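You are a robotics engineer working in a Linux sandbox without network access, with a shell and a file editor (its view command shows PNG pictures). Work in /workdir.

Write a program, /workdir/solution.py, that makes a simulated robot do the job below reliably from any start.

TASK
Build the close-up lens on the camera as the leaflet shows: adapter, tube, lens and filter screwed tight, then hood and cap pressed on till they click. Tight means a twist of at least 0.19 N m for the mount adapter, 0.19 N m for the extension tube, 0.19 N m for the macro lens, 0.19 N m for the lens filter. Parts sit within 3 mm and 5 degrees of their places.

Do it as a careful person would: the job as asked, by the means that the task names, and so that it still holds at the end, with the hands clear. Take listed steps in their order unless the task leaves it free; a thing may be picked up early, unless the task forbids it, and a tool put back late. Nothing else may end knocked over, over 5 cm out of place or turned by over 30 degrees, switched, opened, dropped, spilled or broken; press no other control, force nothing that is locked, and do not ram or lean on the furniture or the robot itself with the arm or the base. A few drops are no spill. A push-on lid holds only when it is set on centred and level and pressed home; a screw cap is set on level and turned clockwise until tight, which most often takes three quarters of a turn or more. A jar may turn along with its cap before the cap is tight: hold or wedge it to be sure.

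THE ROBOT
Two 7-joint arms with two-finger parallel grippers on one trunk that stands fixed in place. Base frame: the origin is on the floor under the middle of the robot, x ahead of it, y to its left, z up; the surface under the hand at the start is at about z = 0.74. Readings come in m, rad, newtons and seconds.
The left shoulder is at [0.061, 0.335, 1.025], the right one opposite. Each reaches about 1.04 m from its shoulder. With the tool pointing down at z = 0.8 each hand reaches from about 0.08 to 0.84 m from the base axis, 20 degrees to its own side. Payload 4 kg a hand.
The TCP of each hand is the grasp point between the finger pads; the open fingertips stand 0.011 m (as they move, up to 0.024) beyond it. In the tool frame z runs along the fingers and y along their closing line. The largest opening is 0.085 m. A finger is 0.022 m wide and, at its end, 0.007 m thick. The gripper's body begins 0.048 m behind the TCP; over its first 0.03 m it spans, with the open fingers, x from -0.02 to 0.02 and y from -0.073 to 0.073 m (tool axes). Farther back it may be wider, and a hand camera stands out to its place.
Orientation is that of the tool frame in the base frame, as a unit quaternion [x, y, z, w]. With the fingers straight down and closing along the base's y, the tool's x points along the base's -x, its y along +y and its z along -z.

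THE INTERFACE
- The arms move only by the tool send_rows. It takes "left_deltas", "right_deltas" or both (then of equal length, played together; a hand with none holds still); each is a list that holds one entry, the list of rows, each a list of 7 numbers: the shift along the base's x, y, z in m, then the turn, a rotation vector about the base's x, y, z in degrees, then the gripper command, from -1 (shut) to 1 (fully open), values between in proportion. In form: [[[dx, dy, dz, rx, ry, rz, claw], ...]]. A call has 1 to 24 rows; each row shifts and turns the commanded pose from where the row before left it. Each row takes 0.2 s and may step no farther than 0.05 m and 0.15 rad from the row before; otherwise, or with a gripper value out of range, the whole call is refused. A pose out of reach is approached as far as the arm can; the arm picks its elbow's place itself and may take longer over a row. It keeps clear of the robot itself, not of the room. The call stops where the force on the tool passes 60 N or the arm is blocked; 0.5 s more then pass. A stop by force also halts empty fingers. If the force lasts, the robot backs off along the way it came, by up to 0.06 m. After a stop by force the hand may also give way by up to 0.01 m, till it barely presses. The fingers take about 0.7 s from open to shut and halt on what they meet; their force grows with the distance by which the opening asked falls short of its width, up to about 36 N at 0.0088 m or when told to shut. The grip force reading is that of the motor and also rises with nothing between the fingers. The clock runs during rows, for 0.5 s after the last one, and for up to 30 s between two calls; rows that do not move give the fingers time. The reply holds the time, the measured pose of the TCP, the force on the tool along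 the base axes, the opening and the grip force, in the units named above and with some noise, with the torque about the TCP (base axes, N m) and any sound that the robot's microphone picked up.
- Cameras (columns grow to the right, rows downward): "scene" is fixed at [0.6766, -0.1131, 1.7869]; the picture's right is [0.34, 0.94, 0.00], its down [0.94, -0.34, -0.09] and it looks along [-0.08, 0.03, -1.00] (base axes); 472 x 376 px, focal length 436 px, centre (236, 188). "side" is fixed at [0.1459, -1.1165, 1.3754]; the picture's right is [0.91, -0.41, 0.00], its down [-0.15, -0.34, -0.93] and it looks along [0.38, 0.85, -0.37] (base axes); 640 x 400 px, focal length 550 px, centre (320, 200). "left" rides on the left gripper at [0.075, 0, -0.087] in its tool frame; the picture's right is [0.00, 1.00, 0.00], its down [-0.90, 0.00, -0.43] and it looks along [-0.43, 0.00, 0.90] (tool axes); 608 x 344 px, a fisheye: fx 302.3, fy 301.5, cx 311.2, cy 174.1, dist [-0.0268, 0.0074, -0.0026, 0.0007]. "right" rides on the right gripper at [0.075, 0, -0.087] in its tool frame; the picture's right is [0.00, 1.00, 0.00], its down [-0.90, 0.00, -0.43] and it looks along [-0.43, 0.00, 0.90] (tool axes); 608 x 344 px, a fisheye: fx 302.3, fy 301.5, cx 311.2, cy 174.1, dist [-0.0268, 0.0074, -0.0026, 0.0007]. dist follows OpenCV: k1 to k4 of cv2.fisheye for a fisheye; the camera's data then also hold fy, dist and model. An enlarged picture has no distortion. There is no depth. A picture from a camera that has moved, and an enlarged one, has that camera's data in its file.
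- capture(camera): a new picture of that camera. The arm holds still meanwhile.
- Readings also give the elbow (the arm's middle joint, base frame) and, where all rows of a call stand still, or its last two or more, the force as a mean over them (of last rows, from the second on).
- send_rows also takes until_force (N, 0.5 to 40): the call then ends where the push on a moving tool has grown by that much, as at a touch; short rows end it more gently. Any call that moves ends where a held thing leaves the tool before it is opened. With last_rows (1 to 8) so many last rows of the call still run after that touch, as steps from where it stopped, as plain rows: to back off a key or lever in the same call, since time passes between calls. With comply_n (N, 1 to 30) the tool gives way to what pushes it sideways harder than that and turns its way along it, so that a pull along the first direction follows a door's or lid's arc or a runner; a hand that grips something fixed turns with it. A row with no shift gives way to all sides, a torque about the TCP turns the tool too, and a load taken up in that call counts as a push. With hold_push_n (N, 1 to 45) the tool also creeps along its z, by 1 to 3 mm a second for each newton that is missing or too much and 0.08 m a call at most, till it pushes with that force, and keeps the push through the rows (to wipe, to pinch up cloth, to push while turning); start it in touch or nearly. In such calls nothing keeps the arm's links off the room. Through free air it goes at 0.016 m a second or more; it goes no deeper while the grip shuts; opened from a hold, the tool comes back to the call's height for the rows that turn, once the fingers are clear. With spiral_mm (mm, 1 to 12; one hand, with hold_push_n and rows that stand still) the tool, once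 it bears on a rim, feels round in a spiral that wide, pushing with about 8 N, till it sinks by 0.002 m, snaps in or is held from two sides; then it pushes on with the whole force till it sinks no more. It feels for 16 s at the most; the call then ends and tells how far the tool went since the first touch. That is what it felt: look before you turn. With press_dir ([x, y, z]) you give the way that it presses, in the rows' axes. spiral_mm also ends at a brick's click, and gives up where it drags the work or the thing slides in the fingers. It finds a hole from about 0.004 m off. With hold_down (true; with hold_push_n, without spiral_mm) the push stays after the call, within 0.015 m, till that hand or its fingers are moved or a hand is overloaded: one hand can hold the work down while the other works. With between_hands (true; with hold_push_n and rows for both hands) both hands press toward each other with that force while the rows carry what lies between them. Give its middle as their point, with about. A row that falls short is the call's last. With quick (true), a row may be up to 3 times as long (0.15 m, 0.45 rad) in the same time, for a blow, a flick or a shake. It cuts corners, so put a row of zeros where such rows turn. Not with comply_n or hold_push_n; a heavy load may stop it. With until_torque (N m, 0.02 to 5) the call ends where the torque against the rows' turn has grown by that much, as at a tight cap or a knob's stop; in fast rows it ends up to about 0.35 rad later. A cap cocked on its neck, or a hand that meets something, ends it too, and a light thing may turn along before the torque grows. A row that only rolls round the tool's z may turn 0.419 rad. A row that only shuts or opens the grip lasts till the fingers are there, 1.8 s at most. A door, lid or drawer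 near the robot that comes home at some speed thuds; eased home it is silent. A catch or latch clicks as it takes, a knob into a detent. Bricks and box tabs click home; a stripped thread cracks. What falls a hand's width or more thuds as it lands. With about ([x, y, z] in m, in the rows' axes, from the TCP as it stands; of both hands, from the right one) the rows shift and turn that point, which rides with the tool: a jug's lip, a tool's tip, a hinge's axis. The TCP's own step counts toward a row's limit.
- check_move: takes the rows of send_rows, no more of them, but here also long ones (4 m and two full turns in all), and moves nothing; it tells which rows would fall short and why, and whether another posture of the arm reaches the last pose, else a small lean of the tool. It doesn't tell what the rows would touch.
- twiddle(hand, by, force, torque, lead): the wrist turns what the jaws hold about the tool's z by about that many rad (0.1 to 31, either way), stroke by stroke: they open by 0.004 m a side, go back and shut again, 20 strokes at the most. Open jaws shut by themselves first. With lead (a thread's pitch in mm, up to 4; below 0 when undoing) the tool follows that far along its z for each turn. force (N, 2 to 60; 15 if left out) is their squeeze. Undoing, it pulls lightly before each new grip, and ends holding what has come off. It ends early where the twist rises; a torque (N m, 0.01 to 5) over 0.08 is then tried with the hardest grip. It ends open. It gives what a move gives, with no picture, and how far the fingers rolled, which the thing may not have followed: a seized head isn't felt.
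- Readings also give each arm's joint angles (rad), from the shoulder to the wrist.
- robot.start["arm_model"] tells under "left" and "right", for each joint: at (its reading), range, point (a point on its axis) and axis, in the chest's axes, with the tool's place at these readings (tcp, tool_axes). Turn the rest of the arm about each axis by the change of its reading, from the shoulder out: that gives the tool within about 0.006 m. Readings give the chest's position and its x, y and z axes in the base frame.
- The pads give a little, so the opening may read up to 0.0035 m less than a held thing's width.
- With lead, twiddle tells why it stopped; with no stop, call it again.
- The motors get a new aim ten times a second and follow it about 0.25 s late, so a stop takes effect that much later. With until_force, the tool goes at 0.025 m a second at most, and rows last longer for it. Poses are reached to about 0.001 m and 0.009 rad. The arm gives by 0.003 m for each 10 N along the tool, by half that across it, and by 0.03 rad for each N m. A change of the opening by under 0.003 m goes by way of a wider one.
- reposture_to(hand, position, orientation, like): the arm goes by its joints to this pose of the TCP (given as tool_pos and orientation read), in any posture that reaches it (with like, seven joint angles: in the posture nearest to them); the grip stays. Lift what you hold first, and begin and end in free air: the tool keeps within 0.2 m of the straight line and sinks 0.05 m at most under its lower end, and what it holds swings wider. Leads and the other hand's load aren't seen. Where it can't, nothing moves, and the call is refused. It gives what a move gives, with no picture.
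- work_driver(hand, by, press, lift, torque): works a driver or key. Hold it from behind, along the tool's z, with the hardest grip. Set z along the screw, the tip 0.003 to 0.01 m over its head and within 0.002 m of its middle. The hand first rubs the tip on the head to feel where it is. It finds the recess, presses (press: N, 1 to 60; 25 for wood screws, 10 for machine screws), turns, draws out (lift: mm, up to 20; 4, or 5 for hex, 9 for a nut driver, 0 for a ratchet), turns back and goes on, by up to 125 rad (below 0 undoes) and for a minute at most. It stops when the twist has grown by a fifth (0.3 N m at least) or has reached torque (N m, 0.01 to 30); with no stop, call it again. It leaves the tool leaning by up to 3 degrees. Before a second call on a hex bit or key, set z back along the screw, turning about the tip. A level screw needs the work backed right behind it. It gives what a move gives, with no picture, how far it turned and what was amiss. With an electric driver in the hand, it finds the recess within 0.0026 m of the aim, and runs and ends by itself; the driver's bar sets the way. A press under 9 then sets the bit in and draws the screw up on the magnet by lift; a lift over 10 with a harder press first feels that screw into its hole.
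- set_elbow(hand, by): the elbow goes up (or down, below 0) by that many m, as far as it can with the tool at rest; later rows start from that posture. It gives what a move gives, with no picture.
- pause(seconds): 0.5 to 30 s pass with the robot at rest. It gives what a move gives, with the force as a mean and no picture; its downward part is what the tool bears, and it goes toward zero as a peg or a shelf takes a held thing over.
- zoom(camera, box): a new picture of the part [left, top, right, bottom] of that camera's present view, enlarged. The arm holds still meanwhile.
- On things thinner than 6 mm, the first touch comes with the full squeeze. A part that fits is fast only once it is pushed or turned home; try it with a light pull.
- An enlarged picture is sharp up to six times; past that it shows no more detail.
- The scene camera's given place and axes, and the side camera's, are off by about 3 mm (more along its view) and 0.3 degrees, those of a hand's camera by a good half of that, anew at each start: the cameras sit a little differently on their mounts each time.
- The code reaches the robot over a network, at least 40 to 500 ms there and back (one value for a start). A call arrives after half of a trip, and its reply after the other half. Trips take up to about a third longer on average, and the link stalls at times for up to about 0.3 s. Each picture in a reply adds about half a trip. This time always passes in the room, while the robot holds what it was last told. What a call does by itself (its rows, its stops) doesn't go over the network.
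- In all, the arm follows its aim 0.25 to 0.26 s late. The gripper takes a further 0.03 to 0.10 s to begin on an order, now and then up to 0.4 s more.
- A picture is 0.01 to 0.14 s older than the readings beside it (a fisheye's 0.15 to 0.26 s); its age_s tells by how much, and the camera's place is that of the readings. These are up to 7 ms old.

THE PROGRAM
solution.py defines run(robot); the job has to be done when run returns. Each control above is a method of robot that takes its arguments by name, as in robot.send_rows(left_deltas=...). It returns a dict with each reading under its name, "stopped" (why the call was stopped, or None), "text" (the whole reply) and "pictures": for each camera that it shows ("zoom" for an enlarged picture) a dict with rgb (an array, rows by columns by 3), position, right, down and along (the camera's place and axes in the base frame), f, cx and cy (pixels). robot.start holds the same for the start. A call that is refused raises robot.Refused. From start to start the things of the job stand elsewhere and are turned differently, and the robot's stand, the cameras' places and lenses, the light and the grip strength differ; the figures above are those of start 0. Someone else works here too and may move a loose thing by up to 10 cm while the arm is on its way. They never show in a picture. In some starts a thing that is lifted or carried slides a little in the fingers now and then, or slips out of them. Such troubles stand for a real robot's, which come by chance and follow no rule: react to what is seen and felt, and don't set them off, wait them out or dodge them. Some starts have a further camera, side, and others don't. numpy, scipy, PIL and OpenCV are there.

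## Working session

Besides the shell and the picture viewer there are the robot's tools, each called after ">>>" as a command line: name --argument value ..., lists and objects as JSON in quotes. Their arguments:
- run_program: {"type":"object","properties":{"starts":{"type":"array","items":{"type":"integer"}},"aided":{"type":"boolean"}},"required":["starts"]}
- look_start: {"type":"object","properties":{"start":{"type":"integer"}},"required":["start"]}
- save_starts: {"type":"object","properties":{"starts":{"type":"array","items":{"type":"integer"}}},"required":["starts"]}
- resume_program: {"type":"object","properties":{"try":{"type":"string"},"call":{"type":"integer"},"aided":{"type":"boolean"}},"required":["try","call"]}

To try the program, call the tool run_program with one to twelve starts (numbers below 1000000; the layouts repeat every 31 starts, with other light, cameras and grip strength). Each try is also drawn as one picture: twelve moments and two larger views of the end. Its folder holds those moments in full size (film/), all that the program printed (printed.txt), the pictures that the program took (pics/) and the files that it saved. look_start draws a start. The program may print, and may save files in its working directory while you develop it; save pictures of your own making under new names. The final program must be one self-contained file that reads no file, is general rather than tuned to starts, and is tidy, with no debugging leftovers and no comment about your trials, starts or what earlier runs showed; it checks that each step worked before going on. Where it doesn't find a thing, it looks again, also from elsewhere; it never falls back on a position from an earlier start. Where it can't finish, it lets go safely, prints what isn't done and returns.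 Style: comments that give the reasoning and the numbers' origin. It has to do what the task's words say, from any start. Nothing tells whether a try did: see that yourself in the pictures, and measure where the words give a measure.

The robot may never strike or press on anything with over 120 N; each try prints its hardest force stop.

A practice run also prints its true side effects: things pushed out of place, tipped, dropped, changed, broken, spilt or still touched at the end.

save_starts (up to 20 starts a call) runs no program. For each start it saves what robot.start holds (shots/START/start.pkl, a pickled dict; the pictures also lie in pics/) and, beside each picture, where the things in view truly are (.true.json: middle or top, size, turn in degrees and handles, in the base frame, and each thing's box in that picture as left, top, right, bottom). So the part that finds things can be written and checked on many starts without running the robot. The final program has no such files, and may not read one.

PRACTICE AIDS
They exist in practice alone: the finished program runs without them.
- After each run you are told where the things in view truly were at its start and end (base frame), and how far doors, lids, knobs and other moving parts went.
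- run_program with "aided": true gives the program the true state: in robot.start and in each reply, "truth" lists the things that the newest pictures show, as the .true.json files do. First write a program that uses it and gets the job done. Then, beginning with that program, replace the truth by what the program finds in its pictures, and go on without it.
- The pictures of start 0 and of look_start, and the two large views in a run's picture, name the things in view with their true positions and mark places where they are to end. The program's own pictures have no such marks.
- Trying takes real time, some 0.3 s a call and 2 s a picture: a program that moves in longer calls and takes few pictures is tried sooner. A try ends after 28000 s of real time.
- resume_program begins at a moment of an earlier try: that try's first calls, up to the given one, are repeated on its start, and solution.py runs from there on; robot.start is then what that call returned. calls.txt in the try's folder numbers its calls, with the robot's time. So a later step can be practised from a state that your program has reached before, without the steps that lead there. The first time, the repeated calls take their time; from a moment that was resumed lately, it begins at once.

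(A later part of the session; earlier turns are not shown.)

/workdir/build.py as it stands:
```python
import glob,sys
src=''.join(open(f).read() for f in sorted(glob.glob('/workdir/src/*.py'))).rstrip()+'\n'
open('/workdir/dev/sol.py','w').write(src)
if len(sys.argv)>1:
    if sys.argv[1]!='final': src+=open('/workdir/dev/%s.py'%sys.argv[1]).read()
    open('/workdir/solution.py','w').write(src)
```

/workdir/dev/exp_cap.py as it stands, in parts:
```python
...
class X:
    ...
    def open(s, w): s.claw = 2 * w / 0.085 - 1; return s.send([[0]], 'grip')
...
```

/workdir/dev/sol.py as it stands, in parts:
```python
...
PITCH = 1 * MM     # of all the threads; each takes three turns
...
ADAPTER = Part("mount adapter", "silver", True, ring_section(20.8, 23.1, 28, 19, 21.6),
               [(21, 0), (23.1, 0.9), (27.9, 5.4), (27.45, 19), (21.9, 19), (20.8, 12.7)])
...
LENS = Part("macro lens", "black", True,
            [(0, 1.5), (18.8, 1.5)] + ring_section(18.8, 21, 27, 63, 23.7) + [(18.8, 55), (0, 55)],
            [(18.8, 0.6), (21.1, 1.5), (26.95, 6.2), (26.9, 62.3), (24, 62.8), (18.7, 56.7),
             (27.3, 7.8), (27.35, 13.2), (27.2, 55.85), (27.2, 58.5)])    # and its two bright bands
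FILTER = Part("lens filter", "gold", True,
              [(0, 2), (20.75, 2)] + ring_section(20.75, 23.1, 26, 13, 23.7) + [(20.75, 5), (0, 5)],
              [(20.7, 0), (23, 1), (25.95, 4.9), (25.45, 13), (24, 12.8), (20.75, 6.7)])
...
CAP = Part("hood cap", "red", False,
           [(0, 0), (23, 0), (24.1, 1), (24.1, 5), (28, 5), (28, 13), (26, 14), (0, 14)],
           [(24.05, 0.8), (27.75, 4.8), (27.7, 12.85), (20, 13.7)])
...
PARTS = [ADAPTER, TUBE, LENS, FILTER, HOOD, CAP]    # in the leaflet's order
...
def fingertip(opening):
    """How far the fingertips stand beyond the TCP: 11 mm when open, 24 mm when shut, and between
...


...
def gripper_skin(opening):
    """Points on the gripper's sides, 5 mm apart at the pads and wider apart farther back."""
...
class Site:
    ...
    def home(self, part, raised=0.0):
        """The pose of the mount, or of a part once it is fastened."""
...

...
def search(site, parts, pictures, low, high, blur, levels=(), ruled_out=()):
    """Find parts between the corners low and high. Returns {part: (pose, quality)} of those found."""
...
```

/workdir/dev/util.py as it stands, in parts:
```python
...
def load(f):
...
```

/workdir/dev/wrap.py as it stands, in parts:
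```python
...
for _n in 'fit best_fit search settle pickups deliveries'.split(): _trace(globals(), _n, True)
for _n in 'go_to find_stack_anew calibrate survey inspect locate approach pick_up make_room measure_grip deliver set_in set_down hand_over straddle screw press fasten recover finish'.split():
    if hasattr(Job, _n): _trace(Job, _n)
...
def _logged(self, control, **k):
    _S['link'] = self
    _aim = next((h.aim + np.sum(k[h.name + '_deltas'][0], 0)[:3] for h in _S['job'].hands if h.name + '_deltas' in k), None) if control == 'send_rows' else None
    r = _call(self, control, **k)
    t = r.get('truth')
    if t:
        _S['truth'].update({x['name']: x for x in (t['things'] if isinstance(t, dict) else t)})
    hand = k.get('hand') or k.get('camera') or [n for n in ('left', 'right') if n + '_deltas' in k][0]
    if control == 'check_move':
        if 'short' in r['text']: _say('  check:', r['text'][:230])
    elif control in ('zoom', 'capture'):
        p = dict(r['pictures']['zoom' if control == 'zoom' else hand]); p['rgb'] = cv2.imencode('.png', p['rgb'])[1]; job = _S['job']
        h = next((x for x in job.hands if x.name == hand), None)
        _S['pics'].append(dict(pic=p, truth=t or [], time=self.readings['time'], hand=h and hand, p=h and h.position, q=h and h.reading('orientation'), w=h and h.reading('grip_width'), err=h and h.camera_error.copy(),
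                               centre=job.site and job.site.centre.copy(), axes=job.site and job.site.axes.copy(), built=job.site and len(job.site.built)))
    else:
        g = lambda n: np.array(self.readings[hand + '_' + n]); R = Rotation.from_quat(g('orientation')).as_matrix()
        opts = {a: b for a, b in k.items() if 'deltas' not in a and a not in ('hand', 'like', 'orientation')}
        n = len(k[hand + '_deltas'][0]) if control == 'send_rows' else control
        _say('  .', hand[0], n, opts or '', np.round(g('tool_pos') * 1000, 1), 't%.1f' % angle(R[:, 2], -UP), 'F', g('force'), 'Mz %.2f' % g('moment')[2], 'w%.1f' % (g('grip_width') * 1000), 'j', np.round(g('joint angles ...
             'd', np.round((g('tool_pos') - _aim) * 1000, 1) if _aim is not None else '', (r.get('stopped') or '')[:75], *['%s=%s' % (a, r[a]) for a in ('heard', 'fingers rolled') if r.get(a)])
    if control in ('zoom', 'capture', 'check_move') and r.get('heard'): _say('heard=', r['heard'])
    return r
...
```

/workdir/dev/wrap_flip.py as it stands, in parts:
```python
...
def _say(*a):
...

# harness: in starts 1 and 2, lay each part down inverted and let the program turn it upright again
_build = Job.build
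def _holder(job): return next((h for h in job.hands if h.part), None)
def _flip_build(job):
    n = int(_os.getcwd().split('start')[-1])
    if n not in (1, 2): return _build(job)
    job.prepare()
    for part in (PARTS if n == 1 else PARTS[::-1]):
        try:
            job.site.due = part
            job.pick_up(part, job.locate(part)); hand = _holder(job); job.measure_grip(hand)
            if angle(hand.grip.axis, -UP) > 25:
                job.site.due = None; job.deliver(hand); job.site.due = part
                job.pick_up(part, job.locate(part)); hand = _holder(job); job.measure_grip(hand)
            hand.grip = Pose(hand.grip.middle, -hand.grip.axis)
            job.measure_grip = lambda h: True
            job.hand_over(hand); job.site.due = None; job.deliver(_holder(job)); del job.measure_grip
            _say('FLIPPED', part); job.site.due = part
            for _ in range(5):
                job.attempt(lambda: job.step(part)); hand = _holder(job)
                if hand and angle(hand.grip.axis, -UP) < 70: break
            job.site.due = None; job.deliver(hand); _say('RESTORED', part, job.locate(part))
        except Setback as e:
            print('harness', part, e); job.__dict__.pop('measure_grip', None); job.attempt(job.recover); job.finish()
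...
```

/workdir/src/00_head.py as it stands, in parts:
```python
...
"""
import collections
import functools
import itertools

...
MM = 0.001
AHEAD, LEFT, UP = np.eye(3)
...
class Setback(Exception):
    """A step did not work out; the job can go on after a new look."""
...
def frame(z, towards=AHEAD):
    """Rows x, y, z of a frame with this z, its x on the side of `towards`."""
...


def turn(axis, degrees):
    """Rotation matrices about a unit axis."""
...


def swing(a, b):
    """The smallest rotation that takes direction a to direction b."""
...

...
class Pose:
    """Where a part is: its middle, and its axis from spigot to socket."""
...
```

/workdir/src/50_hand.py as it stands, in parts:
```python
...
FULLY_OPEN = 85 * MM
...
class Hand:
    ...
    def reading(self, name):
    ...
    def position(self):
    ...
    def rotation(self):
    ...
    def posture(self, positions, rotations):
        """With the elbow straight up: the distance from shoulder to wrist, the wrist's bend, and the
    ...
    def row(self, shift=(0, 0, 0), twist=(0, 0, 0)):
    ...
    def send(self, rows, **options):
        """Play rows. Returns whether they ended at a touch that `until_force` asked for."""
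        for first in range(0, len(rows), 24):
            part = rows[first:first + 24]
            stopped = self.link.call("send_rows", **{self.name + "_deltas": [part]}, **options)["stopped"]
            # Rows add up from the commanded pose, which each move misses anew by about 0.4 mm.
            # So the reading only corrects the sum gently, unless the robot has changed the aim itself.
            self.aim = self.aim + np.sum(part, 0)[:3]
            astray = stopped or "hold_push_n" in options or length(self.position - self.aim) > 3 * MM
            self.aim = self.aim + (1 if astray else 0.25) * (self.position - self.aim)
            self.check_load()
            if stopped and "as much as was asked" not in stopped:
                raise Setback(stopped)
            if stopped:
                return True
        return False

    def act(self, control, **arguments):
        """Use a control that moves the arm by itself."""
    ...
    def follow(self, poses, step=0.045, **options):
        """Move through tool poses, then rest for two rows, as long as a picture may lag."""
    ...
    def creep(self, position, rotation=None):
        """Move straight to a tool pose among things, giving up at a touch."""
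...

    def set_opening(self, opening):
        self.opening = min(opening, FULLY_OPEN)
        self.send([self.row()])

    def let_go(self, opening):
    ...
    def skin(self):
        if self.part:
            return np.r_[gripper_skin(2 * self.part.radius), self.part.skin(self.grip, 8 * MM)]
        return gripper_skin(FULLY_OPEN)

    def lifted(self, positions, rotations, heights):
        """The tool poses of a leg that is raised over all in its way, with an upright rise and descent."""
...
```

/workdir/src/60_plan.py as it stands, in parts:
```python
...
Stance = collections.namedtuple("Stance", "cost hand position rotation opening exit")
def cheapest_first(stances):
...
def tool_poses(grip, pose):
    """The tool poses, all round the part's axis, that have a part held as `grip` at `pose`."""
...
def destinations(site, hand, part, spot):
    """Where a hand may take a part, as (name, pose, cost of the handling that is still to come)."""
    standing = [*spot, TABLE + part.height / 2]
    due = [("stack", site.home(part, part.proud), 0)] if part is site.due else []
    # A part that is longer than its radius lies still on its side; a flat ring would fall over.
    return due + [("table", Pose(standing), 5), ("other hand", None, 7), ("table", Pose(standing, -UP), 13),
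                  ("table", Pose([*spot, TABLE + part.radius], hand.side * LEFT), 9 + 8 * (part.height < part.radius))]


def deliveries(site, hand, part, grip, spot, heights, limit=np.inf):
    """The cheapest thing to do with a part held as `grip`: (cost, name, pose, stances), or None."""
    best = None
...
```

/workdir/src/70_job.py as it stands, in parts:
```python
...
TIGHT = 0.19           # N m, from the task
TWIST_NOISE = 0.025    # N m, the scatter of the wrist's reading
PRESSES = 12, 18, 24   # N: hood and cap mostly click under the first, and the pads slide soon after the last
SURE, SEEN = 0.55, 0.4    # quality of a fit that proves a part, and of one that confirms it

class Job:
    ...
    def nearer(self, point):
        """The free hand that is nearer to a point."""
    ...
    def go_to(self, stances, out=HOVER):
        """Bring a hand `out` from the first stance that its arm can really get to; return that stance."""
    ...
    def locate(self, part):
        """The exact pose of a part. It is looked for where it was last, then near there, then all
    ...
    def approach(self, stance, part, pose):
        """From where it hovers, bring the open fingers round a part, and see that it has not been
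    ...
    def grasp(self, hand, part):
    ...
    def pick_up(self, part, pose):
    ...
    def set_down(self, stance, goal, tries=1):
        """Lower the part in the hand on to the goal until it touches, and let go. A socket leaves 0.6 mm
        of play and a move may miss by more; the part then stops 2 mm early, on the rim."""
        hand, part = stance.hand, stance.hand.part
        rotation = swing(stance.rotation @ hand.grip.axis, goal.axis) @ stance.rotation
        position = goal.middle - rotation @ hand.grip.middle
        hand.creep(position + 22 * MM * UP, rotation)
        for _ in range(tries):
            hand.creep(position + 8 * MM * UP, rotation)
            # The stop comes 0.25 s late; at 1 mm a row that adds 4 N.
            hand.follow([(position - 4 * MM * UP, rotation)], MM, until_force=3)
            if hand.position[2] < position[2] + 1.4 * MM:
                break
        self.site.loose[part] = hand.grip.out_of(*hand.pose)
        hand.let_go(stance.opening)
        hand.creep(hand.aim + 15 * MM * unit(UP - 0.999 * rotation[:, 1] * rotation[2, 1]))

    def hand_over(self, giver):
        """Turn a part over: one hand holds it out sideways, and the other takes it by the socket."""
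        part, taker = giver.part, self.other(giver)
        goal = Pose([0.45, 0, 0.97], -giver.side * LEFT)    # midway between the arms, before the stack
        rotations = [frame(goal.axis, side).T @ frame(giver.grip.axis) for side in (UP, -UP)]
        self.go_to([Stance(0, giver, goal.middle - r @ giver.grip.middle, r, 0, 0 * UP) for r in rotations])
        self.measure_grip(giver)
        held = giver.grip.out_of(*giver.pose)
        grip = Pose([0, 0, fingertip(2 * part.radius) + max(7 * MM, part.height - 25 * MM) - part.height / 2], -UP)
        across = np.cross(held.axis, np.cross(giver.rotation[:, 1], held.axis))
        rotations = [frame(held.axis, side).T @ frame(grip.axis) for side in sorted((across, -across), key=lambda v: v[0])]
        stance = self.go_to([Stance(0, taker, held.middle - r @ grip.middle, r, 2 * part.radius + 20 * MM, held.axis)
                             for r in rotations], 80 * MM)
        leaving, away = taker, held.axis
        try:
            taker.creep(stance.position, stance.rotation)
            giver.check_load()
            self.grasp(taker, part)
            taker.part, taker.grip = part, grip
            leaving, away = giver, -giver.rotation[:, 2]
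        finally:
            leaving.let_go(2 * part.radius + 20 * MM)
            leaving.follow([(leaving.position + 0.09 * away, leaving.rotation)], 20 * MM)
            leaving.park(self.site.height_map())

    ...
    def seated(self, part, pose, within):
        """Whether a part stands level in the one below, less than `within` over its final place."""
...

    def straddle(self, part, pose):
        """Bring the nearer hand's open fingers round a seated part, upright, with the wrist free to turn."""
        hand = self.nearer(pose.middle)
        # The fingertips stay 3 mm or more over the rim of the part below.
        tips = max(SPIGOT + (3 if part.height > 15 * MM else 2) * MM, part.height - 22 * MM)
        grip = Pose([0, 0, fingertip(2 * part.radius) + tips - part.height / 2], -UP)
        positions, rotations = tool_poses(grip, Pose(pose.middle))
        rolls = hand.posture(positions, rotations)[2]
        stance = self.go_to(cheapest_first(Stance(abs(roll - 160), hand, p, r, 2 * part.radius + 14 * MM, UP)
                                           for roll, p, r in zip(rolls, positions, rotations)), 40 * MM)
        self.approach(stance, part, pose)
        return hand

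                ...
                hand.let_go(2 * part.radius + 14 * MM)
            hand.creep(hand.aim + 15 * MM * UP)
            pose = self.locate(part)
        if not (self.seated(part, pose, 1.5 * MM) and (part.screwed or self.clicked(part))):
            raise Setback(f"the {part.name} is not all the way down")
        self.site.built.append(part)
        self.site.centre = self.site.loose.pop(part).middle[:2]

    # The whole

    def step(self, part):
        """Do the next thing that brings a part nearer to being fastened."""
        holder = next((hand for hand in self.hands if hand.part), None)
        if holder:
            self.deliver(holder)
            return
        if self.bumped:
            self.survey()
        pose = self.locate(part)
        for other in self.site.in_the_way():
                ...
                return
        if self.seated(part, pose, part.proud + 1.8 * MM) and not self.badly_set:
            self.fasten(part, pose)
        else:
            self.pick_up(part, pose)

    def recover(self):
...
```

```bash
cd /workdir/runs && grep -B22 -A30 -m1 "! screw" 015_start9/log.txt | grep -v "go_to" | cut -c1-250
```

```text
 765.2       . r 24  [ 598.  -119.5 1027. ] t0.4 F [0.6 0.4 0.4] Mz 0.02 w85.3 j [ 0.7 -0.4  1.5  1.1] d [ 0.9 -0.3  0.6] 
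 766.4       . r 3  [ 597.8 -119.  1027.5] t0.4 F [-0.5 -0.1  0.4] Mz 0.01 w85.3 j [ 0.7 -0.4  1.5  1.3] d [0.5 0.3 0.9] 
 766.4    = search  [filter] [pic67, pic68] [ 0.55  -0.166] [ 0.644 -0.072] 0.00035 -> {}  
 766.4    = settle filter [(597.1 -119.2 901.9 tilt 0.2 az 129)] [pic67, pic68] 0.00035 -> ((597.0 -119.3 901.5 tilt 0.5 az -156) 0.8287) TRUE [ 596 -120  902] tilt 0 
 766.4    = fit filter (597.0 -119.3 901.5 tilt 0.5 az -156) [pic67, pic68] 0.0015 3 -> ((597.0 -119.3 901.5 tilt 0.8 az -172) 0.8035) TRUE [ 596 -120  902] tilt 0 
 766.4   = inspect -> (597.0 -119.3 901.5 tilt 0.8 az -172) TRUE [ 596 -120  902] tilt 0 3s
 766.4  = locate -> (597.0 -119.3 901.5 tilt 0.8 az -172) TRUE [ 596 -120  902] tilt 0 3s
 766.4  > fasten  filter (597.0 -119.3 901.5 tilt 0.8 az -172)
 766.4   > straddle  filter (597.0 -119.3 901.5 tilt 0.8 az -172)
 772.3       . r 11  [ 597.8 -118.5  962.8] t0.1 F [ 0.2  0.3 -0.5] Mz -0.04 w66.4 j [ 0.7 -0.1  1.3  0.3] d [0.8 0.8 0.3] 
 772.3    > approach  St(right c1.4 p[ 597 -119  922] tilt0 roll161 o66) filter (597.0 -119.3 901.5 tilt 0.8 az -172)
 772.3     = fit filter (597.0 -119.3 901.5 tilt 0.8 az -172) [pic69] [0.002, 0.002, 0.0003] 1 -> ((596.9 -119.2 901.9 tilt 0.1 az -177) 0.9526) TRUE [ 596 -120  902] tilt 0 
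 775.2       . r 6 {'until_force': 5} [ 596.5 -118.6  923.8] t0.1 F [0.  0.9 0. ] Mz -0.01 w66.4 j [ 0.7 -0.1  1.2  0.3] d [-0.4  0.6  1. ] 
 775.2     = fit filter (596.9 -119.2 901.9 tilt 0.1 az -177) [pic70] [0.002, 0.002, 0.0003] 1 -> ((596.9 -119.2 902.0 tilt 0.4 az -151) 0.8928) TRUE [ 596 -120  902] tilt 0 
 776.7       . r 3 {'until_force': 5} [ 597.4 -119.2  923.9] t0.1 F [-0.5 -1.2  0.4] Mz 0.00 w66.4 j [ 0.7 -0.1  1.2  0.3] d [ 0.5 -0.   0.9] 
 776.7    = approach -> (596.9 -119.2 902.0 tilt 0.4 az -151) TRUE [ 596 -120  902] tilt 0 
 776.7   = straddle -> right TRUE [ 596 -120  902] tilt 0 
 776.7   > screw  right filter (597.0 -119.3 901.5 tilt 0.8 az -172)
 840.1      . r twiddle {'by': 16, 'force': 15, 'torque': 0.25, 'lead': 1.0} [ 594.  -116.9  927.9] t0.5 F [-0.5  0.1 -0.2] Mz -0.02 w0.0 j [ 0.7 -0.1  1.2 -0.1] d  the grip shut on nothing fingers rolled=12.915
 840.1   ! screw Setback('the lens filter has not come tight: the grip shut on nothing')
 841.5     . r 1  [ 594.  -117.   927.8] t0.8 F [ 0.6 -0.4  0. ] Mz -0.01 w66.0 j [ 0.7 -0.1  1.3 -0.1] d [ 0.  -0.1 -0.1] 
 841.5  ! fasten Setback('the lens filter has not come tight: the grip shut on nothing')
 841.5  > recover 
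 841.5  > locate  filter
 841.5   > inspect  filter (597.0 -119.3 901.5 tilt 0.8 az -172)
 845.5       . r 14  [ 597.6 -118.5 1025. ] t0.2 F [ 0.8 -0.2  0.3] Mz 0.02 w85.1 j [ 0.7 -0.4  1.5  1.3] d [ 0.6  0.8 -1. ] 
 851.5       . r 24  [ 597.9 -119.3 1025. ] t0.3 F [ 0.1 -0.1  0.3] Mz -0.05 w85.1 j [ 0.7  0.2  1.5 -1.5] d [ 0.9  0.  -1. ] 
 852.7       . r 3  [ 598.  -119.1 1024.5] t0.3 F [ 0.4  0.1 -0.2] Mz -0.03 w85.1 j [ 0.7  0.3  1.5 -1.6] d [ 0.8  0.2 -1.3] 
 852.7    = search  [filter] [pic71, pic72] [ 0.55  -0.166] [ 0.644 -0.072] 0.00035 -> {}  
 852.7    = settle filter [(597.0 -119.3 901.5 tilt 0.8 az -172)] [pic71, pic72] 0.00035 -> ((596.8 -118.7 899.5 tilt 0.3 az -81) 0.9195) TRUE [ 596 -119  900] tilt 0 
 852.7    = fit filter (596.8 -118.7 899.5 tilt 0.3 az -81) [pic71, pic72] 0.0015 3 -> ((596.8 -118.7 899.5 tilt 0.3 az -82) 0.911) TRUE [ 596 -119  900] tilt 0 
 852.7   = inspect -> (596.8 -118.7 899.5 tilt 0.3 az -82) TRUE [ 596 -119  900] tilt 0 3s
 852.7  = locate -> (596.8 -118.7 899.5 tilt 0.3 az -82) TRUE [ 596 -119  900] tilt 0 3s
 852.7  > fasten  filter (596.8 -118.7 899.5 tilt 0.3 az -82)
 852.7   > straddle  filter (596.8 -118.7 899.5 tilt 0.3 az -82)
 859.9       . r 19  [ 597.3 -118.5  958.6] t0.1 F [-1.1 -0.7  0. ] Mz -0.03 w65.9 j [ 0.7 -0.2  1.3  0.2] d [ 0.5  0.2 -1.9] 
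 859.9    > approach  St(right c1.5 p[ 597 -119  920] tilt0 roll161 o66) filter (596.8 -118.7 899.5 tilt 0.3 az -82)
 859.9     = fit filter (596.8 -118.7 899.5 tilt 0.3 az -82) [pic73] [0.002, 0.002, 0.0003] 1 -> ((597.0 -119.0 899.9 tilt 0.1 az -126) 0.945) TRUE [ 596 -119  900] tilt 0 
 862.8       . r 6 {'until_force': 5} [ 595.7 -119.   920.4] t0.3 F [ 0.   0.5 -0.2] Mz -0.03 w65.9 j [ 0.7 -0.2  1.2  0.2] d [-1.3 -0.  -0.4] 
 862.8     = fit filter (597.0 -119.0 899.9 tilt 0.1 az -126) [pic74] [0.002, 0.002, 0.0003] 1 -> ((596.8 -118.5 900.0 tilt 0.4 az -139) 0.8849) TRUE [ 596 -119  900] tilt 0 
 864.3       . r 3 {'until_force': 5} [ 595.7 -118.9  920.3] t0.3 F [-0.2  0.6  0.5] Mz 0.04 w65.9 j [ 0.7 -0.2  1.2  0.2] d [-1.1 -0.4 -0.6] 
 864.3    = approach -> (596.8 -118.5 900.0 tilt 0.4 az -139) TRUE [ 596 -119  900] tilt 0 
 864.3   = straddle -> right TRUE [ 596 -119  900] tilt 0 
 864.3   > screw  right filter (596.8 -118.7 899.5 tilt 0.3 az -82)
```

```bash
cd /workdir/runs && grep -B14 -A12 -m1 "not squarely" 015_start62/log.txt | grep -v "go_to" | cut -c1-250; echo; echo ======; grep -B16 -A14 -m1 "met something" 015_start17/log.txt | grep -v "= go_to" | cut -c1-250
```

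```text
 914.4   > straddle  filter (645.0 -69.6 901.6 tilt 0.4 az -174)
 922.4       . r 19  [645.8 -69.2 963.4] t0.3 F [0.  0.  0.8] Mz 0.00 w66.1 j [ 0.9 -0.1  1.5  0.3] d [0.8 0.4 0.9] 
 922.4    > approach  St(right c4.0 p[645 -70 923] tilt0 roll164 o66) filter (645.0 -69.6 901.6 tilt 0.4 az -174)
 922.4     = fit filter (645.0 -69.6 901.6 tilt 0.4 az -174) [pic101] [0.002, 0.002, 0.0003] 1 -> ((644.9 -69.4 902.0 tilt 0.2 az 108) 0.949) TRUE [646 -69 902] tilt 0 
 925.2       . r 6 {'until_force': 5} [644.6 -69.2 923.5] t0.3 F [-0.2 -0.4  0.2] Mz -0.03 w66.1 j [ 0.9 -0.1  1.4  0.3] d [-0.3  0.2  0.5] 
 925.2     = fit filter (644.9 -69.4 902.0 tilt 0.2 az 108) [pic102] [0.002, 0.002, 0.0003] 1 -> ((644.9 -69.2 902.3 tilt 0.2 az 179) 0.92) TRUE [646 -69 902] tilt 0 
 925.2    = approach -> (644.9 -69.2 902.3 tilt 0.2 az 179) TRUE [646 -69 902] tilt 0 
 925.2   = straddle -> right TRUE [646 -69 902] tilt 0 
 925.2   > screw  right filter (645.0 -69.6 901.6 tilt 0.4 az -174)
 987.7      . r twiddle {'by': 16, 'force': 15, 'torque': 0.25, 'lead': 1.0} [645.4 -69.5 923. ] t0.7 F [ 0.7 -0.2  0.4] Mz -0.01 w64.2 j [ 0.9  0.5  1.4 -2.8] d   fingers rolled=15.882
1013.1      . r twiddle {'by': 16, 'force': 15, 'torque': 0.25, 'lead': 1.0} [645.6 -69.4 923.5] t0.7 F [-0.4  0.  -0.2] Mz 0.00 w64.4 j [ 0.9  0.3  1.4 -1.6] d  the twist at the wrist rose to the torque asked for fingers rolled=2.496
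1014.6      . r 1  [645.3 -69.5 923.4] t0.9 F [-0.3 -0.1 -1. ] Mz 0.01 w0.1 j [ 0.9  0.3  1.4 -1.6] d [-0.3 -0.1 -0.1] 
1014.6   ! screw Setback('the lens filter is not squarely between the fingers')
1016.2     . r 1  [645.9 -69.5 924.4] t0.8 F [-0.1  0.2 -0.5] Mz -0.04 w65.3 j [ 0.9  0.3  1.4 -1.6] d [ 0.4 -0.1  0.9] 
1016.2  ! fasten Setback('the lens filter is not squarely between the fingers')
1016.2  > recover 
1016.2  > locate  filter
1016.2   > inspect  filter (645.0 -69.6 901.6 tilt 0.4 az -174)
1018.8       . r 7  [ 631.2  -76.5 1025.9] t6.9 F [-0.1 -0.3 -0.3] Mz 0.01 w84.9 j [ 0.7  0.4  1.4 -2. ] d [ 0.1 -0.8  0.8] 
1024.5       . r 24  [ 630.6  -76.1 1025.7] t6.9 F [ 0.1 -0.1  0.8] Mz -0.01 w84.9 j [ 0.7 -0.2  1.4  0.8] d [-0.5 -0.3  0.5] 
1025.7       . r 3  [ 631.2  -76.7 1026. ] t7.0 F [ 0.3 -0.4 -0.2] Mz 0.01 w84.9 j [ 0.7 -0.3  1.4  0.9] d [ 0.2 -0.9  0.7] 

======
 800.6    = fit filter (638.1 106.2 821.4 tilt 0.3 az -70) [pic64] 0.002 4 -> ((637.1 105.9 821.4 tilt 0.2 az -58) 0.8925) TRUE [637 106 821] tilt 0 
 800.6   = measure_grip -> True  
 800.6   = deliveries  left filter (-0.7 0.3 22.1 tilt 173.0 az -2) [0.454 0.   ]  -> (0.6654 stack (645.4 -20.5 902.0 tilt 0.0 az 0) [14: St(left c0.7 p[644 -19 924] tilt7 roll181 o70)]) TRUE [637 106 821] tilt 0 
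 800.6   > go_to  [14: St(left c0.7 p[644 -19 924] tilt7 roll181 o70)]
 805.2      . l 11  [615.3  47.5 987.8] t7.0 F [-0.5  0.  -0.4] Mz -0.01 w51.3 j [0.7 0.2 1.3 0.2] d [-1.1  0.8 -1.2] 
 805.2   > set_in  St(left c0.7 p[644 -19 924] tilt7 roll181 o70)
 805.2    > measure_grip  left
 805.2     = fit filter (617.0 46.4 965.8 tilt 0.1 az -159) [pic65] 0.002 4 -> ((616.7 46.7 966.0 tilt 0.4 az 153) 0.9122) TRUE [617  47 966] tilt 0 
 805.2    = measure_grip -> True  
 805.2    = best_fit lens [(645.4 -20.5 865.1 tilt 0.0 az 0)] [pic66] [0.002, 0.002, 0.0004] 0.5 -> ((645.5 -19.4 864.6 tilt 0.1 az -36) 0.8414) TRUE [646 -20 865] tilt 0 
 805.2    > set_down  St(left c0.7 p[644 -19 924] tilt7 roll181 o70) (645.5 -19.4 902.0 tilt 0.0 az 0)
 811.0       . l 11 {'until_force': 5} [642.6 -20.2 945.8] t6.5 F [-0.7  0.  -0.8] Mz 0.00 w50.9 j [0.9 0.2 1.4 0.1] d [-1.6 -1.5  0. ] 
 812.8       . l 4 {'until_force': 5} [644.1 -19.5 931. ] t6.5 F [-0.1 -0.2  0.3] Mz 0.04 w50.9 j [0.9 0.2 1.3 0.1] d [-0.1 -0.8 -0.8] 
 815.0       . l 14 {'until_force': 3} [644.7 -18.8 927.3] t6.8 F [ 0.1 -1.3  0. ] Mz 0.01 w50.9 j [0.9 0.2 1.3 0.1] d [ 0.5 -0.1  7.5] stopped in row 7 (left hand): the force on the tool changed by as much as w
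 816.4       . l 3 {'until_force': 5} [643.7 -18.3 928.2] t6.4 F [ 0.7  0.  -1.2] Mz 0.00 w50.9 j [0.9 0.2 1.3 0.1] d [-0.5  0.4 -3.6] stopped in row 3 (left hand): the force on the tool changed by as much as w
 816.4    ! set_down Bump('the left hand met something')
 816.4   ! set_in Bump('the left hand met something')
 816.4  ! deliver Bump('the left hand met something')
 816.4  > recover 
 816.4  > deliver  left
 816.4   > measure_grip  left
 816.4    = fit filter (644.9 -19.1 906.4 tilt 0.3 az 2) [pic67] 0.002 4 -> ((645.3 -19.0 902.7 tilt 1.2 az 151) 0.9078) TRUE [645 -19 902] tilt 1 
 816.4    = best_fit filter [(645.3 -19.0 902.7 tilt 1.2 az 151)..28] [pic67] 0.003 8 -> ((645.3 -19.0 902.5 tilt 1.7 az 157) 0.9176) TRUE [645 -19 902] tilt 1 2s
 816.4   = measure_grip -> True  3s
 816.4   = deliveries  left filter (-1.1 -0.1 25.7 tilt 175.3 az 0) [0.454 0.   ]  -> (1.103 stack (645.5 -19.4 902.0 tilt 0.0 az 0) [11: St(left c1.1 p[645 -19 928] tilt5 roll181 o70)]) TRUE [645 -19 902] tilt 1 
 816.4   > go_to  [11: St(left c1.1 p[645 -19 928] tilt5 roll181 o70)]
 822.1      . l 6  [617.7  46.6 993.1] t4.6 F [0.  0.2 0.4] Mz 0.03 w50.9 j [0.8 0.2 1.4 0.1] d [ 0.5 -0.4  0.4] 
 822.1   > set_in  St(left c1.1 p[645 -19 928] tilt5 roll181 o70)
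 822.1    > measure_grip  left
```

```bash
cd /workdir/runs && python3 - <<'E'
import re,glob
for f in sorted(glob.glob('015_start*/log.txt')):
    L=open(f).read().split('\n'); last=None
    for i,l in enumerate(L):
        m=re.search(r'\. [lr] (\S+) (\{.*?\})? ?\[\s*([-\d.]+)\s+([-\d.]+)\s+([-\d.]+)\s*\] t(\S+)',l)
        if '> screw' in l:
            print(); print(f[4:11], l.split()[4], 'part z',l.split()[7], 'tool', last, end=' -> '); n=0
            for k in L[i+1:i+40]:
                m2=re.search(r'\. [lr] (\S+) (\{.*?\})? ?\[\s*([-\d.]+)\s+([-\d.]+)\s+([-\d.]+)\s*\] t(\S+).*Mz (\S+) w(\S+)',k)
                if not m2: break
                if m2[1]=='twiddle': print('tw(%.1f %.1f z%.1f %s)'%(float(m2[3])-lx,float(m2[4])-ly,float(m2[5])-last,k.split('rolled=')[-1]),end=' ')
                elif m2[1]=='4': print(m2[7],end=' ')
                elif n==0: print('w',m2[8],'z%.1f'%(float(m2[5])-last),end=' | '); n=1
        if m: last=float(m[5]); lx=float(m[3]); ly=float(m[4])
E
```

```text
start0/ adapter part z 803.4 tool 821.6 -> tw(-1.2 0.8 z-1.2 15.882) tw(-1.3 -0.2 z-1.3 2.496) w 55.9 z-1.1 | 0.17 0.34 0.51 0.00 
start0/ tube part z 824.4 tool 839.7 -> tw(-1.7 -0.8 z-1.1 15.882) tw(-1.5 -0.1 z-1.3 2.513) w 49.3 z-1.2 | 0.19 0.34 0.03 
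start0/ lens part z 867.5 tool 896.8 -> tw(-1.0 -0.3 z-1.1 15.882) tw(-0.6 -1.1 z-1.6 2.496) w 53.4 z-1.5 | 0.17 0.34 0.27 0.04 
start0/ filter part z 901.7 tool 923.7 -> tw(0.1 -1.1 z-1.1 15.882) tw(0.3 -0.9 z-1.3 2.496) w 51.2 z-1.1 | 0.15 0.31 0.33 0.02 
start13 adapter part z 804.2 tool 822.0 -> tw(-0.2 1.4 z-2.3 16.005) tw(0.3 0.7 z-2.3 2.496) w 55.9 z-2.2 | 0.30 -0.01 
start13 tube part z 824.9 tool 840.4 -> tw(-0.3 -0.5 z-1.9 16.005) tw(0.7 0.0 z-1.7 2.513) w 49.7 z-1.6 | 0.18 0.26 0.22 0.22 0.23 0.08 0.04 0.27 0.33 0.34 -0.03 
start13 lens part z 868.0 tool 896.4 -> tw(0.8 0.4 z-1.4 16.005) tw(1.0 0.5 z-1.7 2.496) w 53.4 z-1.6 | 0.18 0.30 0.36 -0.01 
start13 filter part z 902.0 tool 923.4 -> tw(1.8 -1.0 z-0.1 16.005) tw(2.0 -1.0 z-0.1 2.496) w 51.9 z0.1 | 0.36 0.01 
start17 adapter part z 803.5 tool 822.0 -> tw(0.0 -1.0 z-1.5 15.708) tw(-0.1 0.3 z-1.1 2.653) w 55.9 z-0.9 | 0.15 0.35 0.32 0.00 
start17 tube part z 823.6 tool 839.6 -> tw(-0.3 -0.2 z-1.8 15.882) tw(-0.5 0.8 z-1.6 2.496) w 49.9 z-1.5 | 0.24 0.54 0.00 
start17 lens part z 868.0 tool 897.4 -> tw(-0.2 -0.5 z-2.1 15.882) tw(-0.2 0.0 z-2.0 2.496) w 54.0 z-1.8 | 0.24 0.33 0.01 
start17 filter part z 901.9 tool 923.9 -> tw(-0.2 -0.6 z-1.6 15.882) tw(-0.1 -0.7 z-1.7 2.513) w 50.9 z-1.5 | 0.23 0.30 0.00 
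start22 adapter part z 803.5 tool 822.1 -> tw(1.3 -0.7 z-2.9 16.005) tw(0.8 -0.1 z-2.8 2.653) w 55.6 z-2.7 | 0.22 0.33 -0.01 
start22 tube part z 824.5 tool 840.4 -> tw(0.9 -0.1 z-1.9 16.005) tw(0.8 0.9 z-2.2 2.635) w 49.5 z-2.0 | 0.13 0.31 0.42 -0.04 
start22 lens part z 868.1 tool 896.3 -> tw(0.5 -1.9 z-1.1 16.005) tw(1.0 -1.8 z-0.8 2.635) w 53.1 z-0.7 | 0.19 0.30 0.38 0.03 
start22 filter part z 902.2 tool 923.5 -> tw(-0.2 -1.2 z-1.6 16.005) tw(0.1 -2.1 z-0.5 2.635) w 51.6 z-0.3 | 0.21 0.35 -0.01 
start26 adapter part z 803.9 tool 821.8 -> tw(-0.1 -0.8 z-0.2 15.359) tw(-0.9 -0.6 z0.9 3.142) w 55.1 z1.1 | 0.20 0.33 -0.02 
start26 tube part z 824.7 tool 839.9 -> tw(-0.7 -0.9 z-1.1 15.359) tw(-0.8 -0.9 z-1.4 3.368) w 49.5 z-1.2 | 0.18 0.33 0.26 0.01 
start26 lens part z 868.3 tool 897.3 -> tw(-0.9 -0.8 z-1.6 15.184) tw(-0.8 -0.1 z-0.3 3.543) w 53.9 z-0.2 | 0.20 0.33 -0.02 
start26 filter part z 902.7 tool 924.1 -> tw(-0.8 -0.1 z-1.2 15.359) tw(-0.6 0.1 z-1.5 3.368) w 51.2 z-1.2 | 0.16 0.28 0.28 0.29 0.00 
start3/ adapter part z 803.9 tool 821.4 -> tw(-0.1 0.4 z-0.5 15.882) tw(0.2 0.1 z0.1 2.496) w 55.0 z0.3 | 0.18 0.34 0.34 0.01 
start3/ tube part z 824.0 tool 839.8 -> tw(-1.1 -1.2 z-1.5 15.882) tw(-0.2 -1.3 z-1.7 2.496) w 49.4 z-1.6 | 0.26 0.30 -0.01 
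start3/ lens part z 867.9 tool 897.3 -> tw(-0.7 -0.6 z-1.5 15.708) tw(-0.5 -1.4 z-1.9 2.653) w 53.2 z-1.7 | 0.18 0.35 -0.02 
start3/ filter part z 901.9 tool 922.9 -> tw(-0.5 -0.3 z-0.8 15.882) tw(-0.7 -0.6 z-0.3 2.496) w 51.7 z-0.1 | 0.19 0.34 -0.03 
start62 adapter part z 803.5 tool 821.7 -> tw(-0.3 0.2 z-1.4 15.882) tw(0.1 0.7 z-1.8 2.496) w 55.7 z-0.7 | 0.22 0.36 -0.02 
start62 tube part z 824.5 tool 839.5 -> tw(-0.7 -1.7 z-1.4 15.882) tw(0.3 -1.6 z-0.7 2.496) w 49.6 z-0.6 | 0.15 0.19 0.34 0.37 0.02 
start62 lens part z 868.1 tool 897.1 -> tw(2.6 0.5 z-1.3 15.882) tw(1.4 1.7 z-0.4 2.496) w 54.0 z-0.3 | 0.31 0.01 
start62 filter part z 901.6 tool 923.5 -> tw(0.8 -0.3 z-0.5 15.882) tw(1.0 -0.2 z0.0 2.496) w 0.1 z-0.1 | 
start62 filter part z 898.4 tool 920.6 -> tw(0.1 0.3 z1.3 0.017) w 51.6 z1.5 | 0.16 0.58 -0.02 
start9/ adapter part z 803.4 tool 822.4 -> tw(-1.5 -1.4 z-0.5 16.005) tw(-0.7 -1.3 z0.3 2.635) w 55.8 z0.4 | 0.27 0.38 0.01 
start9/ tube part z 825.7 tool 839.9 -> tw(-0.5 -0.5 z-1.6 16.005) tw(-0.3 -0.2 z-1.3 2.653) w 49.8 z-1.2 | 0.16 0.34 0.58 0.02 
start9/ lens part z 867.6 tool 898.5 -> tw(-0.8 -0.8 z-1.8 16.005) tw(-0.3 -1.0 z-2.4 2.653) w 53.2 z-2.3 | 0.20 0.33 -0.02 
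start9/ filter part z 901.5 tool 923.9 -> tw(-3.4 2.3 z4.0 12.915) 
start9/ filter part z 899.5 tool 920.3 -> tw(0.5 -0.5 z-0.3 5.515) w 51.9 z-0.1 | 0.22 0.33 0.04 
```

```bash
cd /workdir
cp -r src dev/src_015 && python3 - <<'E'
import re
p='/workdir/src/70_job.py'; s=open(p).read()
def rep(a,b):
    global s
    assert s.count(a)==1,(s.count(a),a)
    s=s.replace(a,b)
rep('''PRESSES = 12, 18, 24   # N: hood and cap mostly click under the first, and the pads slide soon after the last
''','''PRESSES = 7, 11, 16, 22    # N: a lid clicks under the first two; over 30 N a latch may let go again
''')
rep('''        hand.creep(position + 22 * MM * UP, rotation)
        for _ in range(tries):
            hand.creep(position + 8 * MM * UP, rotation)
            # The stop comes 0.25 s late; at 1 mm a row that adds 4 N.
            hand.follow([(position - 4 * MM * UP, rotation)], MM, until_force=3)
            if hand.position[2] < position[2] + 1.4 * MM:
                break
''','''        hand.creep(position + 22 * MM * UP, rotation)
        hand.creep(position + 8 * MM * UP, rotation)
        for left in reversed(range(tries)):
            hand.feel(position - 4 * MM * UP, rotation, 3)
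            # A part that resists being lifted again is in after all, and has only slid in the fingers.
            if (hand.position[2] < position[2] + 1.4 * MM or self.clicked(part) or not left
                    or hand.feel(position + 8 * MM * UP, rotation, 3)):
                break
''')
rep('''        rotations = [frame(goal.axis, side).T @ frame(giver.grip.axis) for side in (UP, -UP)]
''','''        # With one hand's camera ahead and the other's below, both wrists are far from their limits.
        rotations = [frame(goal.axis, side).T @ frame(giver.grip.axis) for side in (AHEAD, -UP)]
''')
rep("max(7 * MM, part.height - 25 * MM)","max(9 * MM, part.height - 25 * MM)")
rep('''        rotations = [frame(held.axis, side).T @ frame(grip.axis) for side in sorted((across, -across), key=lambda v: v[0])]
''','''        sides = sorted((across, -across), key=lambda side: side @ (UP - AHEAD))
        rotations = [frame(held.axis, side).T @ frame(grip.axis) for side in sides]
''')
a=s.index("    def straddle("); b=s.index("    # The whole")
s=s[:a]+'''    def stand_over(self, part, pose, tips, opening):
        """Bring the nearer hand upright to a seated part, with its wrist free to turn. `tips` is the
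        height over the part's foot of the fingertips, once they have closed as far as they will."""
        hand = self.nearer(pose.middle)
        grip = Pose([0, 0, fingertip(min(opening, 2 * part.radius)) + tips - part.height / 2], -UP)
        positions, rotations = tool_poses(grip, Pose(pose.middle))
        rolls = hand.posture(positions, rotations)[2]
        stance = self.go_to(cheapest_first(Stance(abs(roll - 160), hand, p, r, opening, UP)
                                           for roll, p, r in zip(rolls, positions, rotations)), 40 * MM)
        return stance._replace(position=stance.position + self.approach(stance, part, pose).middle - pose.middle)

    @contextlib.contextmanager
    def straddling(self, part, pose):
        """A stance with the fingers round a seated part; they let go and leave afterwards. Their tips
        reach to just under the part's middle, which keeps them off the part below."""
        stance = self.stand_over(part, pose, max(0.44 * part.height, part.height - 22 * MM), 2 * part.radius + 14 * MM)
        try:
            yield stance
        finally:
            stance.hand.let_go(stance.opening)
        stance.hand.creep(stance.hand.aim + 15 * MM * UP)

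    def screw(self, stance, part, pose):
        """Run the thread down, and tighten it in small measured steps."""
        hand, rolled, stopped = stance.hand, 0.0, None
        while not stopped and rolled < 26:    # the threads take 19 rad
            reply = hand.act("twiddle", by=7, force=15, torque=0.25, lead=PITCH / MM)
            rolled, stopped = rolled + float(reply.get("fingers rolled", 7)), reply["stopped"]
            # The hand wanders by a millimetre or two over the strokes, so it is put back in between.
            hand.set_opening(stance.opening)
            sunk = min(PITCH * rolled / (2 * np.pi), pose.middle[2] - self.site.home(part).middle[2])
            hand.creep(stance.position - sunk * UP, swing(hand.rotation[:, 2], -UP) @ hand.rotation)
        if "twist" not in (stopped or ""):
            self.badly_set = not stopped
            raise Setback(f"the {part.name} has not come tight: {stopped or 'it turns freely'}")
        if pose.middle[2] - sunk > self.site.home(part).middle[2] + 1.6 * MM:
            hand.act("twiddle", by=-rolled - 1, force=15, lead=-PITCH / MM)
            self.badly_set = True
            raise Setback(f"the {part.name} jammed in its thread and was undone")
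        self.grasp(hand, part)
        # At the thread's end the twist grows by 0.02 N m a degree; the pads slip at 0.3 N m or more.
        twists = []
        for _ in range(25):
            hand.send([hand.row(twist=-2 * UP)] + [hand.row()] * 3)
            twists = twists[-3:] + [hand.reading("moment")[2]]
            if np.mean(twists) > TIGHT + 4 * TWIST_NOISE / np.sqrt(len(twists)):
                return
        raise Setback(f"the {part.name} took only {np.mean(twists):.2f} N m")

    def clicked(self, part):
        """Whether a lid and the lid under it, if any, are latched."""
        return not part.screwed and self.link.latched > sum(not below.screwed for below in self.site.built)

    def press(self, part, pose):
        """Press a lid home with the fingertips: the cap in its middle, the hood on its rim. It is
        neither gripped nor pulled at, since a tug of a few newtons undoes a latch."""
        stance = self.stand_over(part, pose, part.height + 4 * MM, 0 if part is CAP else 2 * (part.radius - 5 * MM))
        for force in PRESSES:
            stance.hand.feel(stance.position - 22 * MM * UP, stance.rotation, force)    # the arm gives way
            stance.hand.follow([(stance.position, stance.rotation)], 5 * MM)
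            if self.clicked(part):
                return
        self.badly_set = True
        raise Setback(f"the {part.name} has not clicked in")

    def reseat(self, part, pose):
        """Lift a lid a little and set it in again, since a latch that has let go takes only after that.
        If it was the hood that let go under the cap, it comes along."""
        with self.straddling(part, pose) as stance:
            self.grasp(stance.hand, part)
            for height, force in ((4 * MM, 10), (-4 * MM, 3)):
                stance.hand.feel(stance.position + height * UP, stance.rotation, force)
        self.badly_set = False

    def fasten(self, part, pose):
        """Screw or press a seated part home, and see that it stands at its final height."""
        if part.screwed:
            with self.straddling(part, pose) as stance:
                self.screw(stance, part, pose)
            pose = self.locate(part)
        elif not self.clicked(part):    # the touch that sets a lid in may be enough
            self.press(part, pose)
            pose = self.locate(part)
        if not (self.seated(part, pose, 1.5 * MM) and (part.screwed or self.clicked(part))):
            raise Setback(f"the {part.name} is not all the way down")
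        self.site.built.append(part)
        self.site.centre = self.site.loose.pop(part).middle[:2]

'''+s[b:]
rep('''        if self.seated(part, pose, part.proud + 1.8 * MM) and not self.badly_set:
            self.fasten(part, pose)
        else:
            self.pick_up(part, pose)
''','''        if not self.seated(part, pose, part.proud + 1.8 * MM) or (self.badly_set and part.screwed):
            self.pick_up(part, pose)
        elif self.badly_set:
            self.reseat(part, pose)
        else:
            self.fasten(part, pose)
''')
open(p,'w').write(s)

p='/workdir/src/00_head.py'; s=open(p).read()
rep("import collections\n","import collections\nimport contextlib\n")
open(p,'w').write(s)

p='/workdir/src/50_hand.py'; s=open(p).read()
rep('''astray = stopped or "hold_push_n" in options or length''','''astray = stopped or length''')
rep('''    def set_opening(self''','''    def feel(self, position, rotation, force):
        """Move slowly till the push has grown by `force`, and tell whether it did. The stop comes 0.25 s
        late; at 1 mm a row that adds up to 4 N."""
        return self.follow([(position, rotation)], MM, until_force=force)

    def set_opening(self''')
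open(p,'w').write(s)

p='/workdir/src/60_plan.py'; s=open(p).read()
rep('''    standing = [*spot, TABLE + part.height / 2]
    due = [("stack", site.home(part, part.proud), 0)] if part is site.due else []
    # A part that is longer than its radius lies still on its side; a flat ring would fall over.
    return due + [("table", Pose(standing), 5), ("other hand", None, 7), ("table", Pose(standing, -UP), 13),
                  ("table", Pose([*spot, TABLE + part.radius], hand.side * LEFT), 9 + 8 * (part.height < part.radius))]
''','''    standing = [*spot, TABLE + part.height / 2]
    due = [("stack", site.home(part, part.proud), 0)] if part is site.due else []
    # A part that is longer than its radius lies still on its side; a flat ring would fall over.
    table = [(Pose(standing), 5), (Pose(standing, -UP), 13),
             (Pose([*spot, TABLE + part.radius], hand.side * LEFT), 9 + 8 * (part.height < part.radius))]
    # Where the fingertips stand out beyond the part, they come down first and it has a few mm to fall.
    table += [(Pose(pose.middle + 6 * MM * UP, pose.axis), cost + 12) for pose, cost in table]
    return due + [("other hand", None, 7)] + [("table", pose, cost) for pose, cost in table]
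''')
open(p,'w').write(s)
E
sed -i "s/hand_over straddle screw press fasten/hand_over stand_over screw press reseat fasten/" dev/wrap.py
sed -i "s/'Mz %.2f' % g('moment')\[2\]/'M', g('moment')/" dev/wrap.py
grep -n "fingers rolled" -r runs/015_start0/log.txt | head -2 | cut -c1-250; python3 - <<'E'
import pickle
s=pickle.load(open('/workdir/shots/0/start.pkl','rb')); print([k for k in s])
E
```

```text
147: 281.5      . r twiddle {'by': 16, 'force': 15, 'torque': 0.25, 'lead': 1.0} [646.5 -69.4 820.4] t0.3 F [-0.4  0.2  0.4] Mz 0.02 w69.7 j [ 1.   0.5  1.2 -2.8] d   fingers rolled=15.882
148: 306.8      . r twiddle {'by': 16, 'force': 15, 'torque': 0.25, 'lead': 1.0} [646.4 -70.4 820.3] t0.4 F [-0.5 -0.3 -0.6] Mz 0.00 w70.0 j [ 1.   0.2  1.2 -1.6] d  the twist at the wrist rose to the torque asked for fingers rolled=2.496
['stopped', 'text', 'time', 'left_tool_pos', 'left_orientation', 'left_force', 'left_moment', 'left_grip_width', 'left_gripper_force', 'left_joint angles', 'left_elbow', 'right_tool_pos', 'right_orientation', 'right_force', 'right_moment', 'right_grip_width', 'right_gripper_force', 'right_joint angles', 'right_elbow', 'chest position', 'chest axes', 'pictures', 'arm_model']
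```

```bash
cd /workdir && python3 - <<'E'
p='/workdir/src/70_job.py'; s=open(p).read()
def rep(a,b):
    global s
    assert s.count(a)==1,(s.count(a),a)
    s=s.replace(a,b)
a=s.index("        hand, rolled, stopped = stance.hand, 0.0, None"); b=s.index('            hand.act("twiddle", by=-rolled')
s=s[:a]+'''        hand, rolled = stance.hand, 0.0
        proud = pose.middle[2] - self.site.home(part).middle[2]
        for _ in range(4):    # the threads take 19 rad
            reply = hand.act("twiddle", by=7, force=15, torque=0.25, lead=PITCH / MM)
            if reply["stopped"] and "twist" not in reply["stopped"]:
                raise Setback(f"the {part.name} has not come tight: {reply['stopped']}")
            rolled += float(reply.get("fingers rolled", 0))
            sunk = min(PITCH * rolled / (2 * np.pi), proud)
            # The hand wanders by a millimetre or two over the strokes, so it is put back in between.
            hand.creep(stance.position - sunk * UP, swing(hand.rotation[:, 2], -UP) @ hand.rotation)
            if reply["stopped"]:
                break
        else:
            self.badly_set = True
            raise Setback(f"the {part.name} turns without taking the thread")
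        if proud - sunk > 1.6 * MM:
'''+s[b:]
open(p,'w').write(s)
p='/workdir/src/50_hand.py'; s=open(p).read()
rep('''        return gripper_skin(FULLY_OPEN)

    def lifted''','''        return np.r_[gripper_skin(FULLY_OPEN), gripper_skin(0)]

    def lifted''')
open(p,'w').write(s)

w=open('/workdir/dev/wrap.py').read()
f=open('/workdir/dev/wrap_flip.py').read()
f=f[f.index('\n# harness:'):]
f=f.replace("if n not in (1, 2): return _build(job)","if n != 2: _build(job); return _diag(job)").replace("(PARTS if n == 1 else PARTS[::-1])","(FILTER, CAP, LENS, ADAPTER)")
d='''
def _diag(job):
    _say('JOB DONE', job.link.latched); print('JOB DONE', job.link.latched)
    try:
        job.site.built.pop(); pose = job.site.loose[CAP] = job.site.home(CAP)
        st = job.stand_over(CAP, pose, CAP.height + 4 * MM, 0)
        for force in (12, 16, 20, 25, 30, 36):
            st.hand.follow([(st.position - 33 * MM * UP, st.rotation)], 1.5 * MM, until_force=force)
            st.hand.follow([(st.position, st.rotation)], 5 * MM)
            if job.link.latched < 2: break
        _say('RAMP', force, job.link.latched)
        for rep in range(2):
            pose = job.locate(CAP)
            with job.straddling(CAP, pose) as st:
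                job.grasp(st.hand, CAP)
                for h in (1.5, 2.5, 4, 6, 9):
                    st.hand.feel(st.position + h * MM * UP, st.rotation, 10); a = job.link.latched
                    st.hand.feel(st.position - 4 * MM * UP, st.rotation, 3)
                    _say('LIFT', h, a, job.link.latched)
                    if a < 2 and job.link.latched == 2: break
            _say('AFTER', job.link.latched)
        job.locate(CAP)
    except Setback as e: _say('diag failed', e)
'''
open('/workdir/dev/wrap_diag.py','w').write(w+d+f)
E
python3 build.py wrap_diag && python3 -c "
import ast;ast.parse(open('/workdir/solution.py').read())" && sed -n '/def screw/,/def clicked/p' src/70_job.py
```

```text
    def screw(self, stance, part, pose):
        """Run the thread down, and tighten it in small measured steps."""
        hand, rolled = stance.hand, 0.0
        proud = pose.middle[2] - self.site.home(part).middle[2]
        for _ in range(4):    # the threads take 19 rad
            reply = hand.act("twiddle", by=7, force=15, torque=0.25, lead=PITCH / MM)
            if reply["stopped"] and "twist" not in reply["stopped"]:
                raise Setback(f"the {part.name} has not come tight: {reply['stopped']}")
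            rolled += float(reply.get("fingers rolled", 0))
            sunk = min(PITCH * rolled / (2 * np.pi), proud)
            # The hand wanders by a millimetre or two over the strokes, so it is put back in between.
            hand.creep(stance.position - sunk * UP, swing(hand.rotation[:, 2], -UP) @ hand.rotation)
            if reply["stopped"]:
                break
        else:
            self.badly_set = True
            raise Setback(f"the {part.name} turns without taking the thread")
        if proud - sunk > 1.6 * MM:
            hand.act("twiddle", by=-rolled - 1, force=15, lead=-PITCH / MM)
            self.badly_set = True
            raise Setback(f"the {part.name} jammed in its thread and was undone")
        self.grasp(hand, part)
        # At the thread's end the twist grows by 0.02 N m a degree; the pads slip at 0.3 N m or more.
        twists = []
        for _ in range(25):
            hand.send([hand.row(twist=-2 * UP)] + [hand.row()] * 3)
            twists = twists[-3:] + [hand.reading("moment")[2]]
            if np.mean(twists) > TIGHT + 4 * TWIST_NOISE / np.sqrt(len(twists)):
                return
        raise Setback(f"the {part.name} took only {np.mean(twists):.2f} N m")

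    def clicked(self, part):
```

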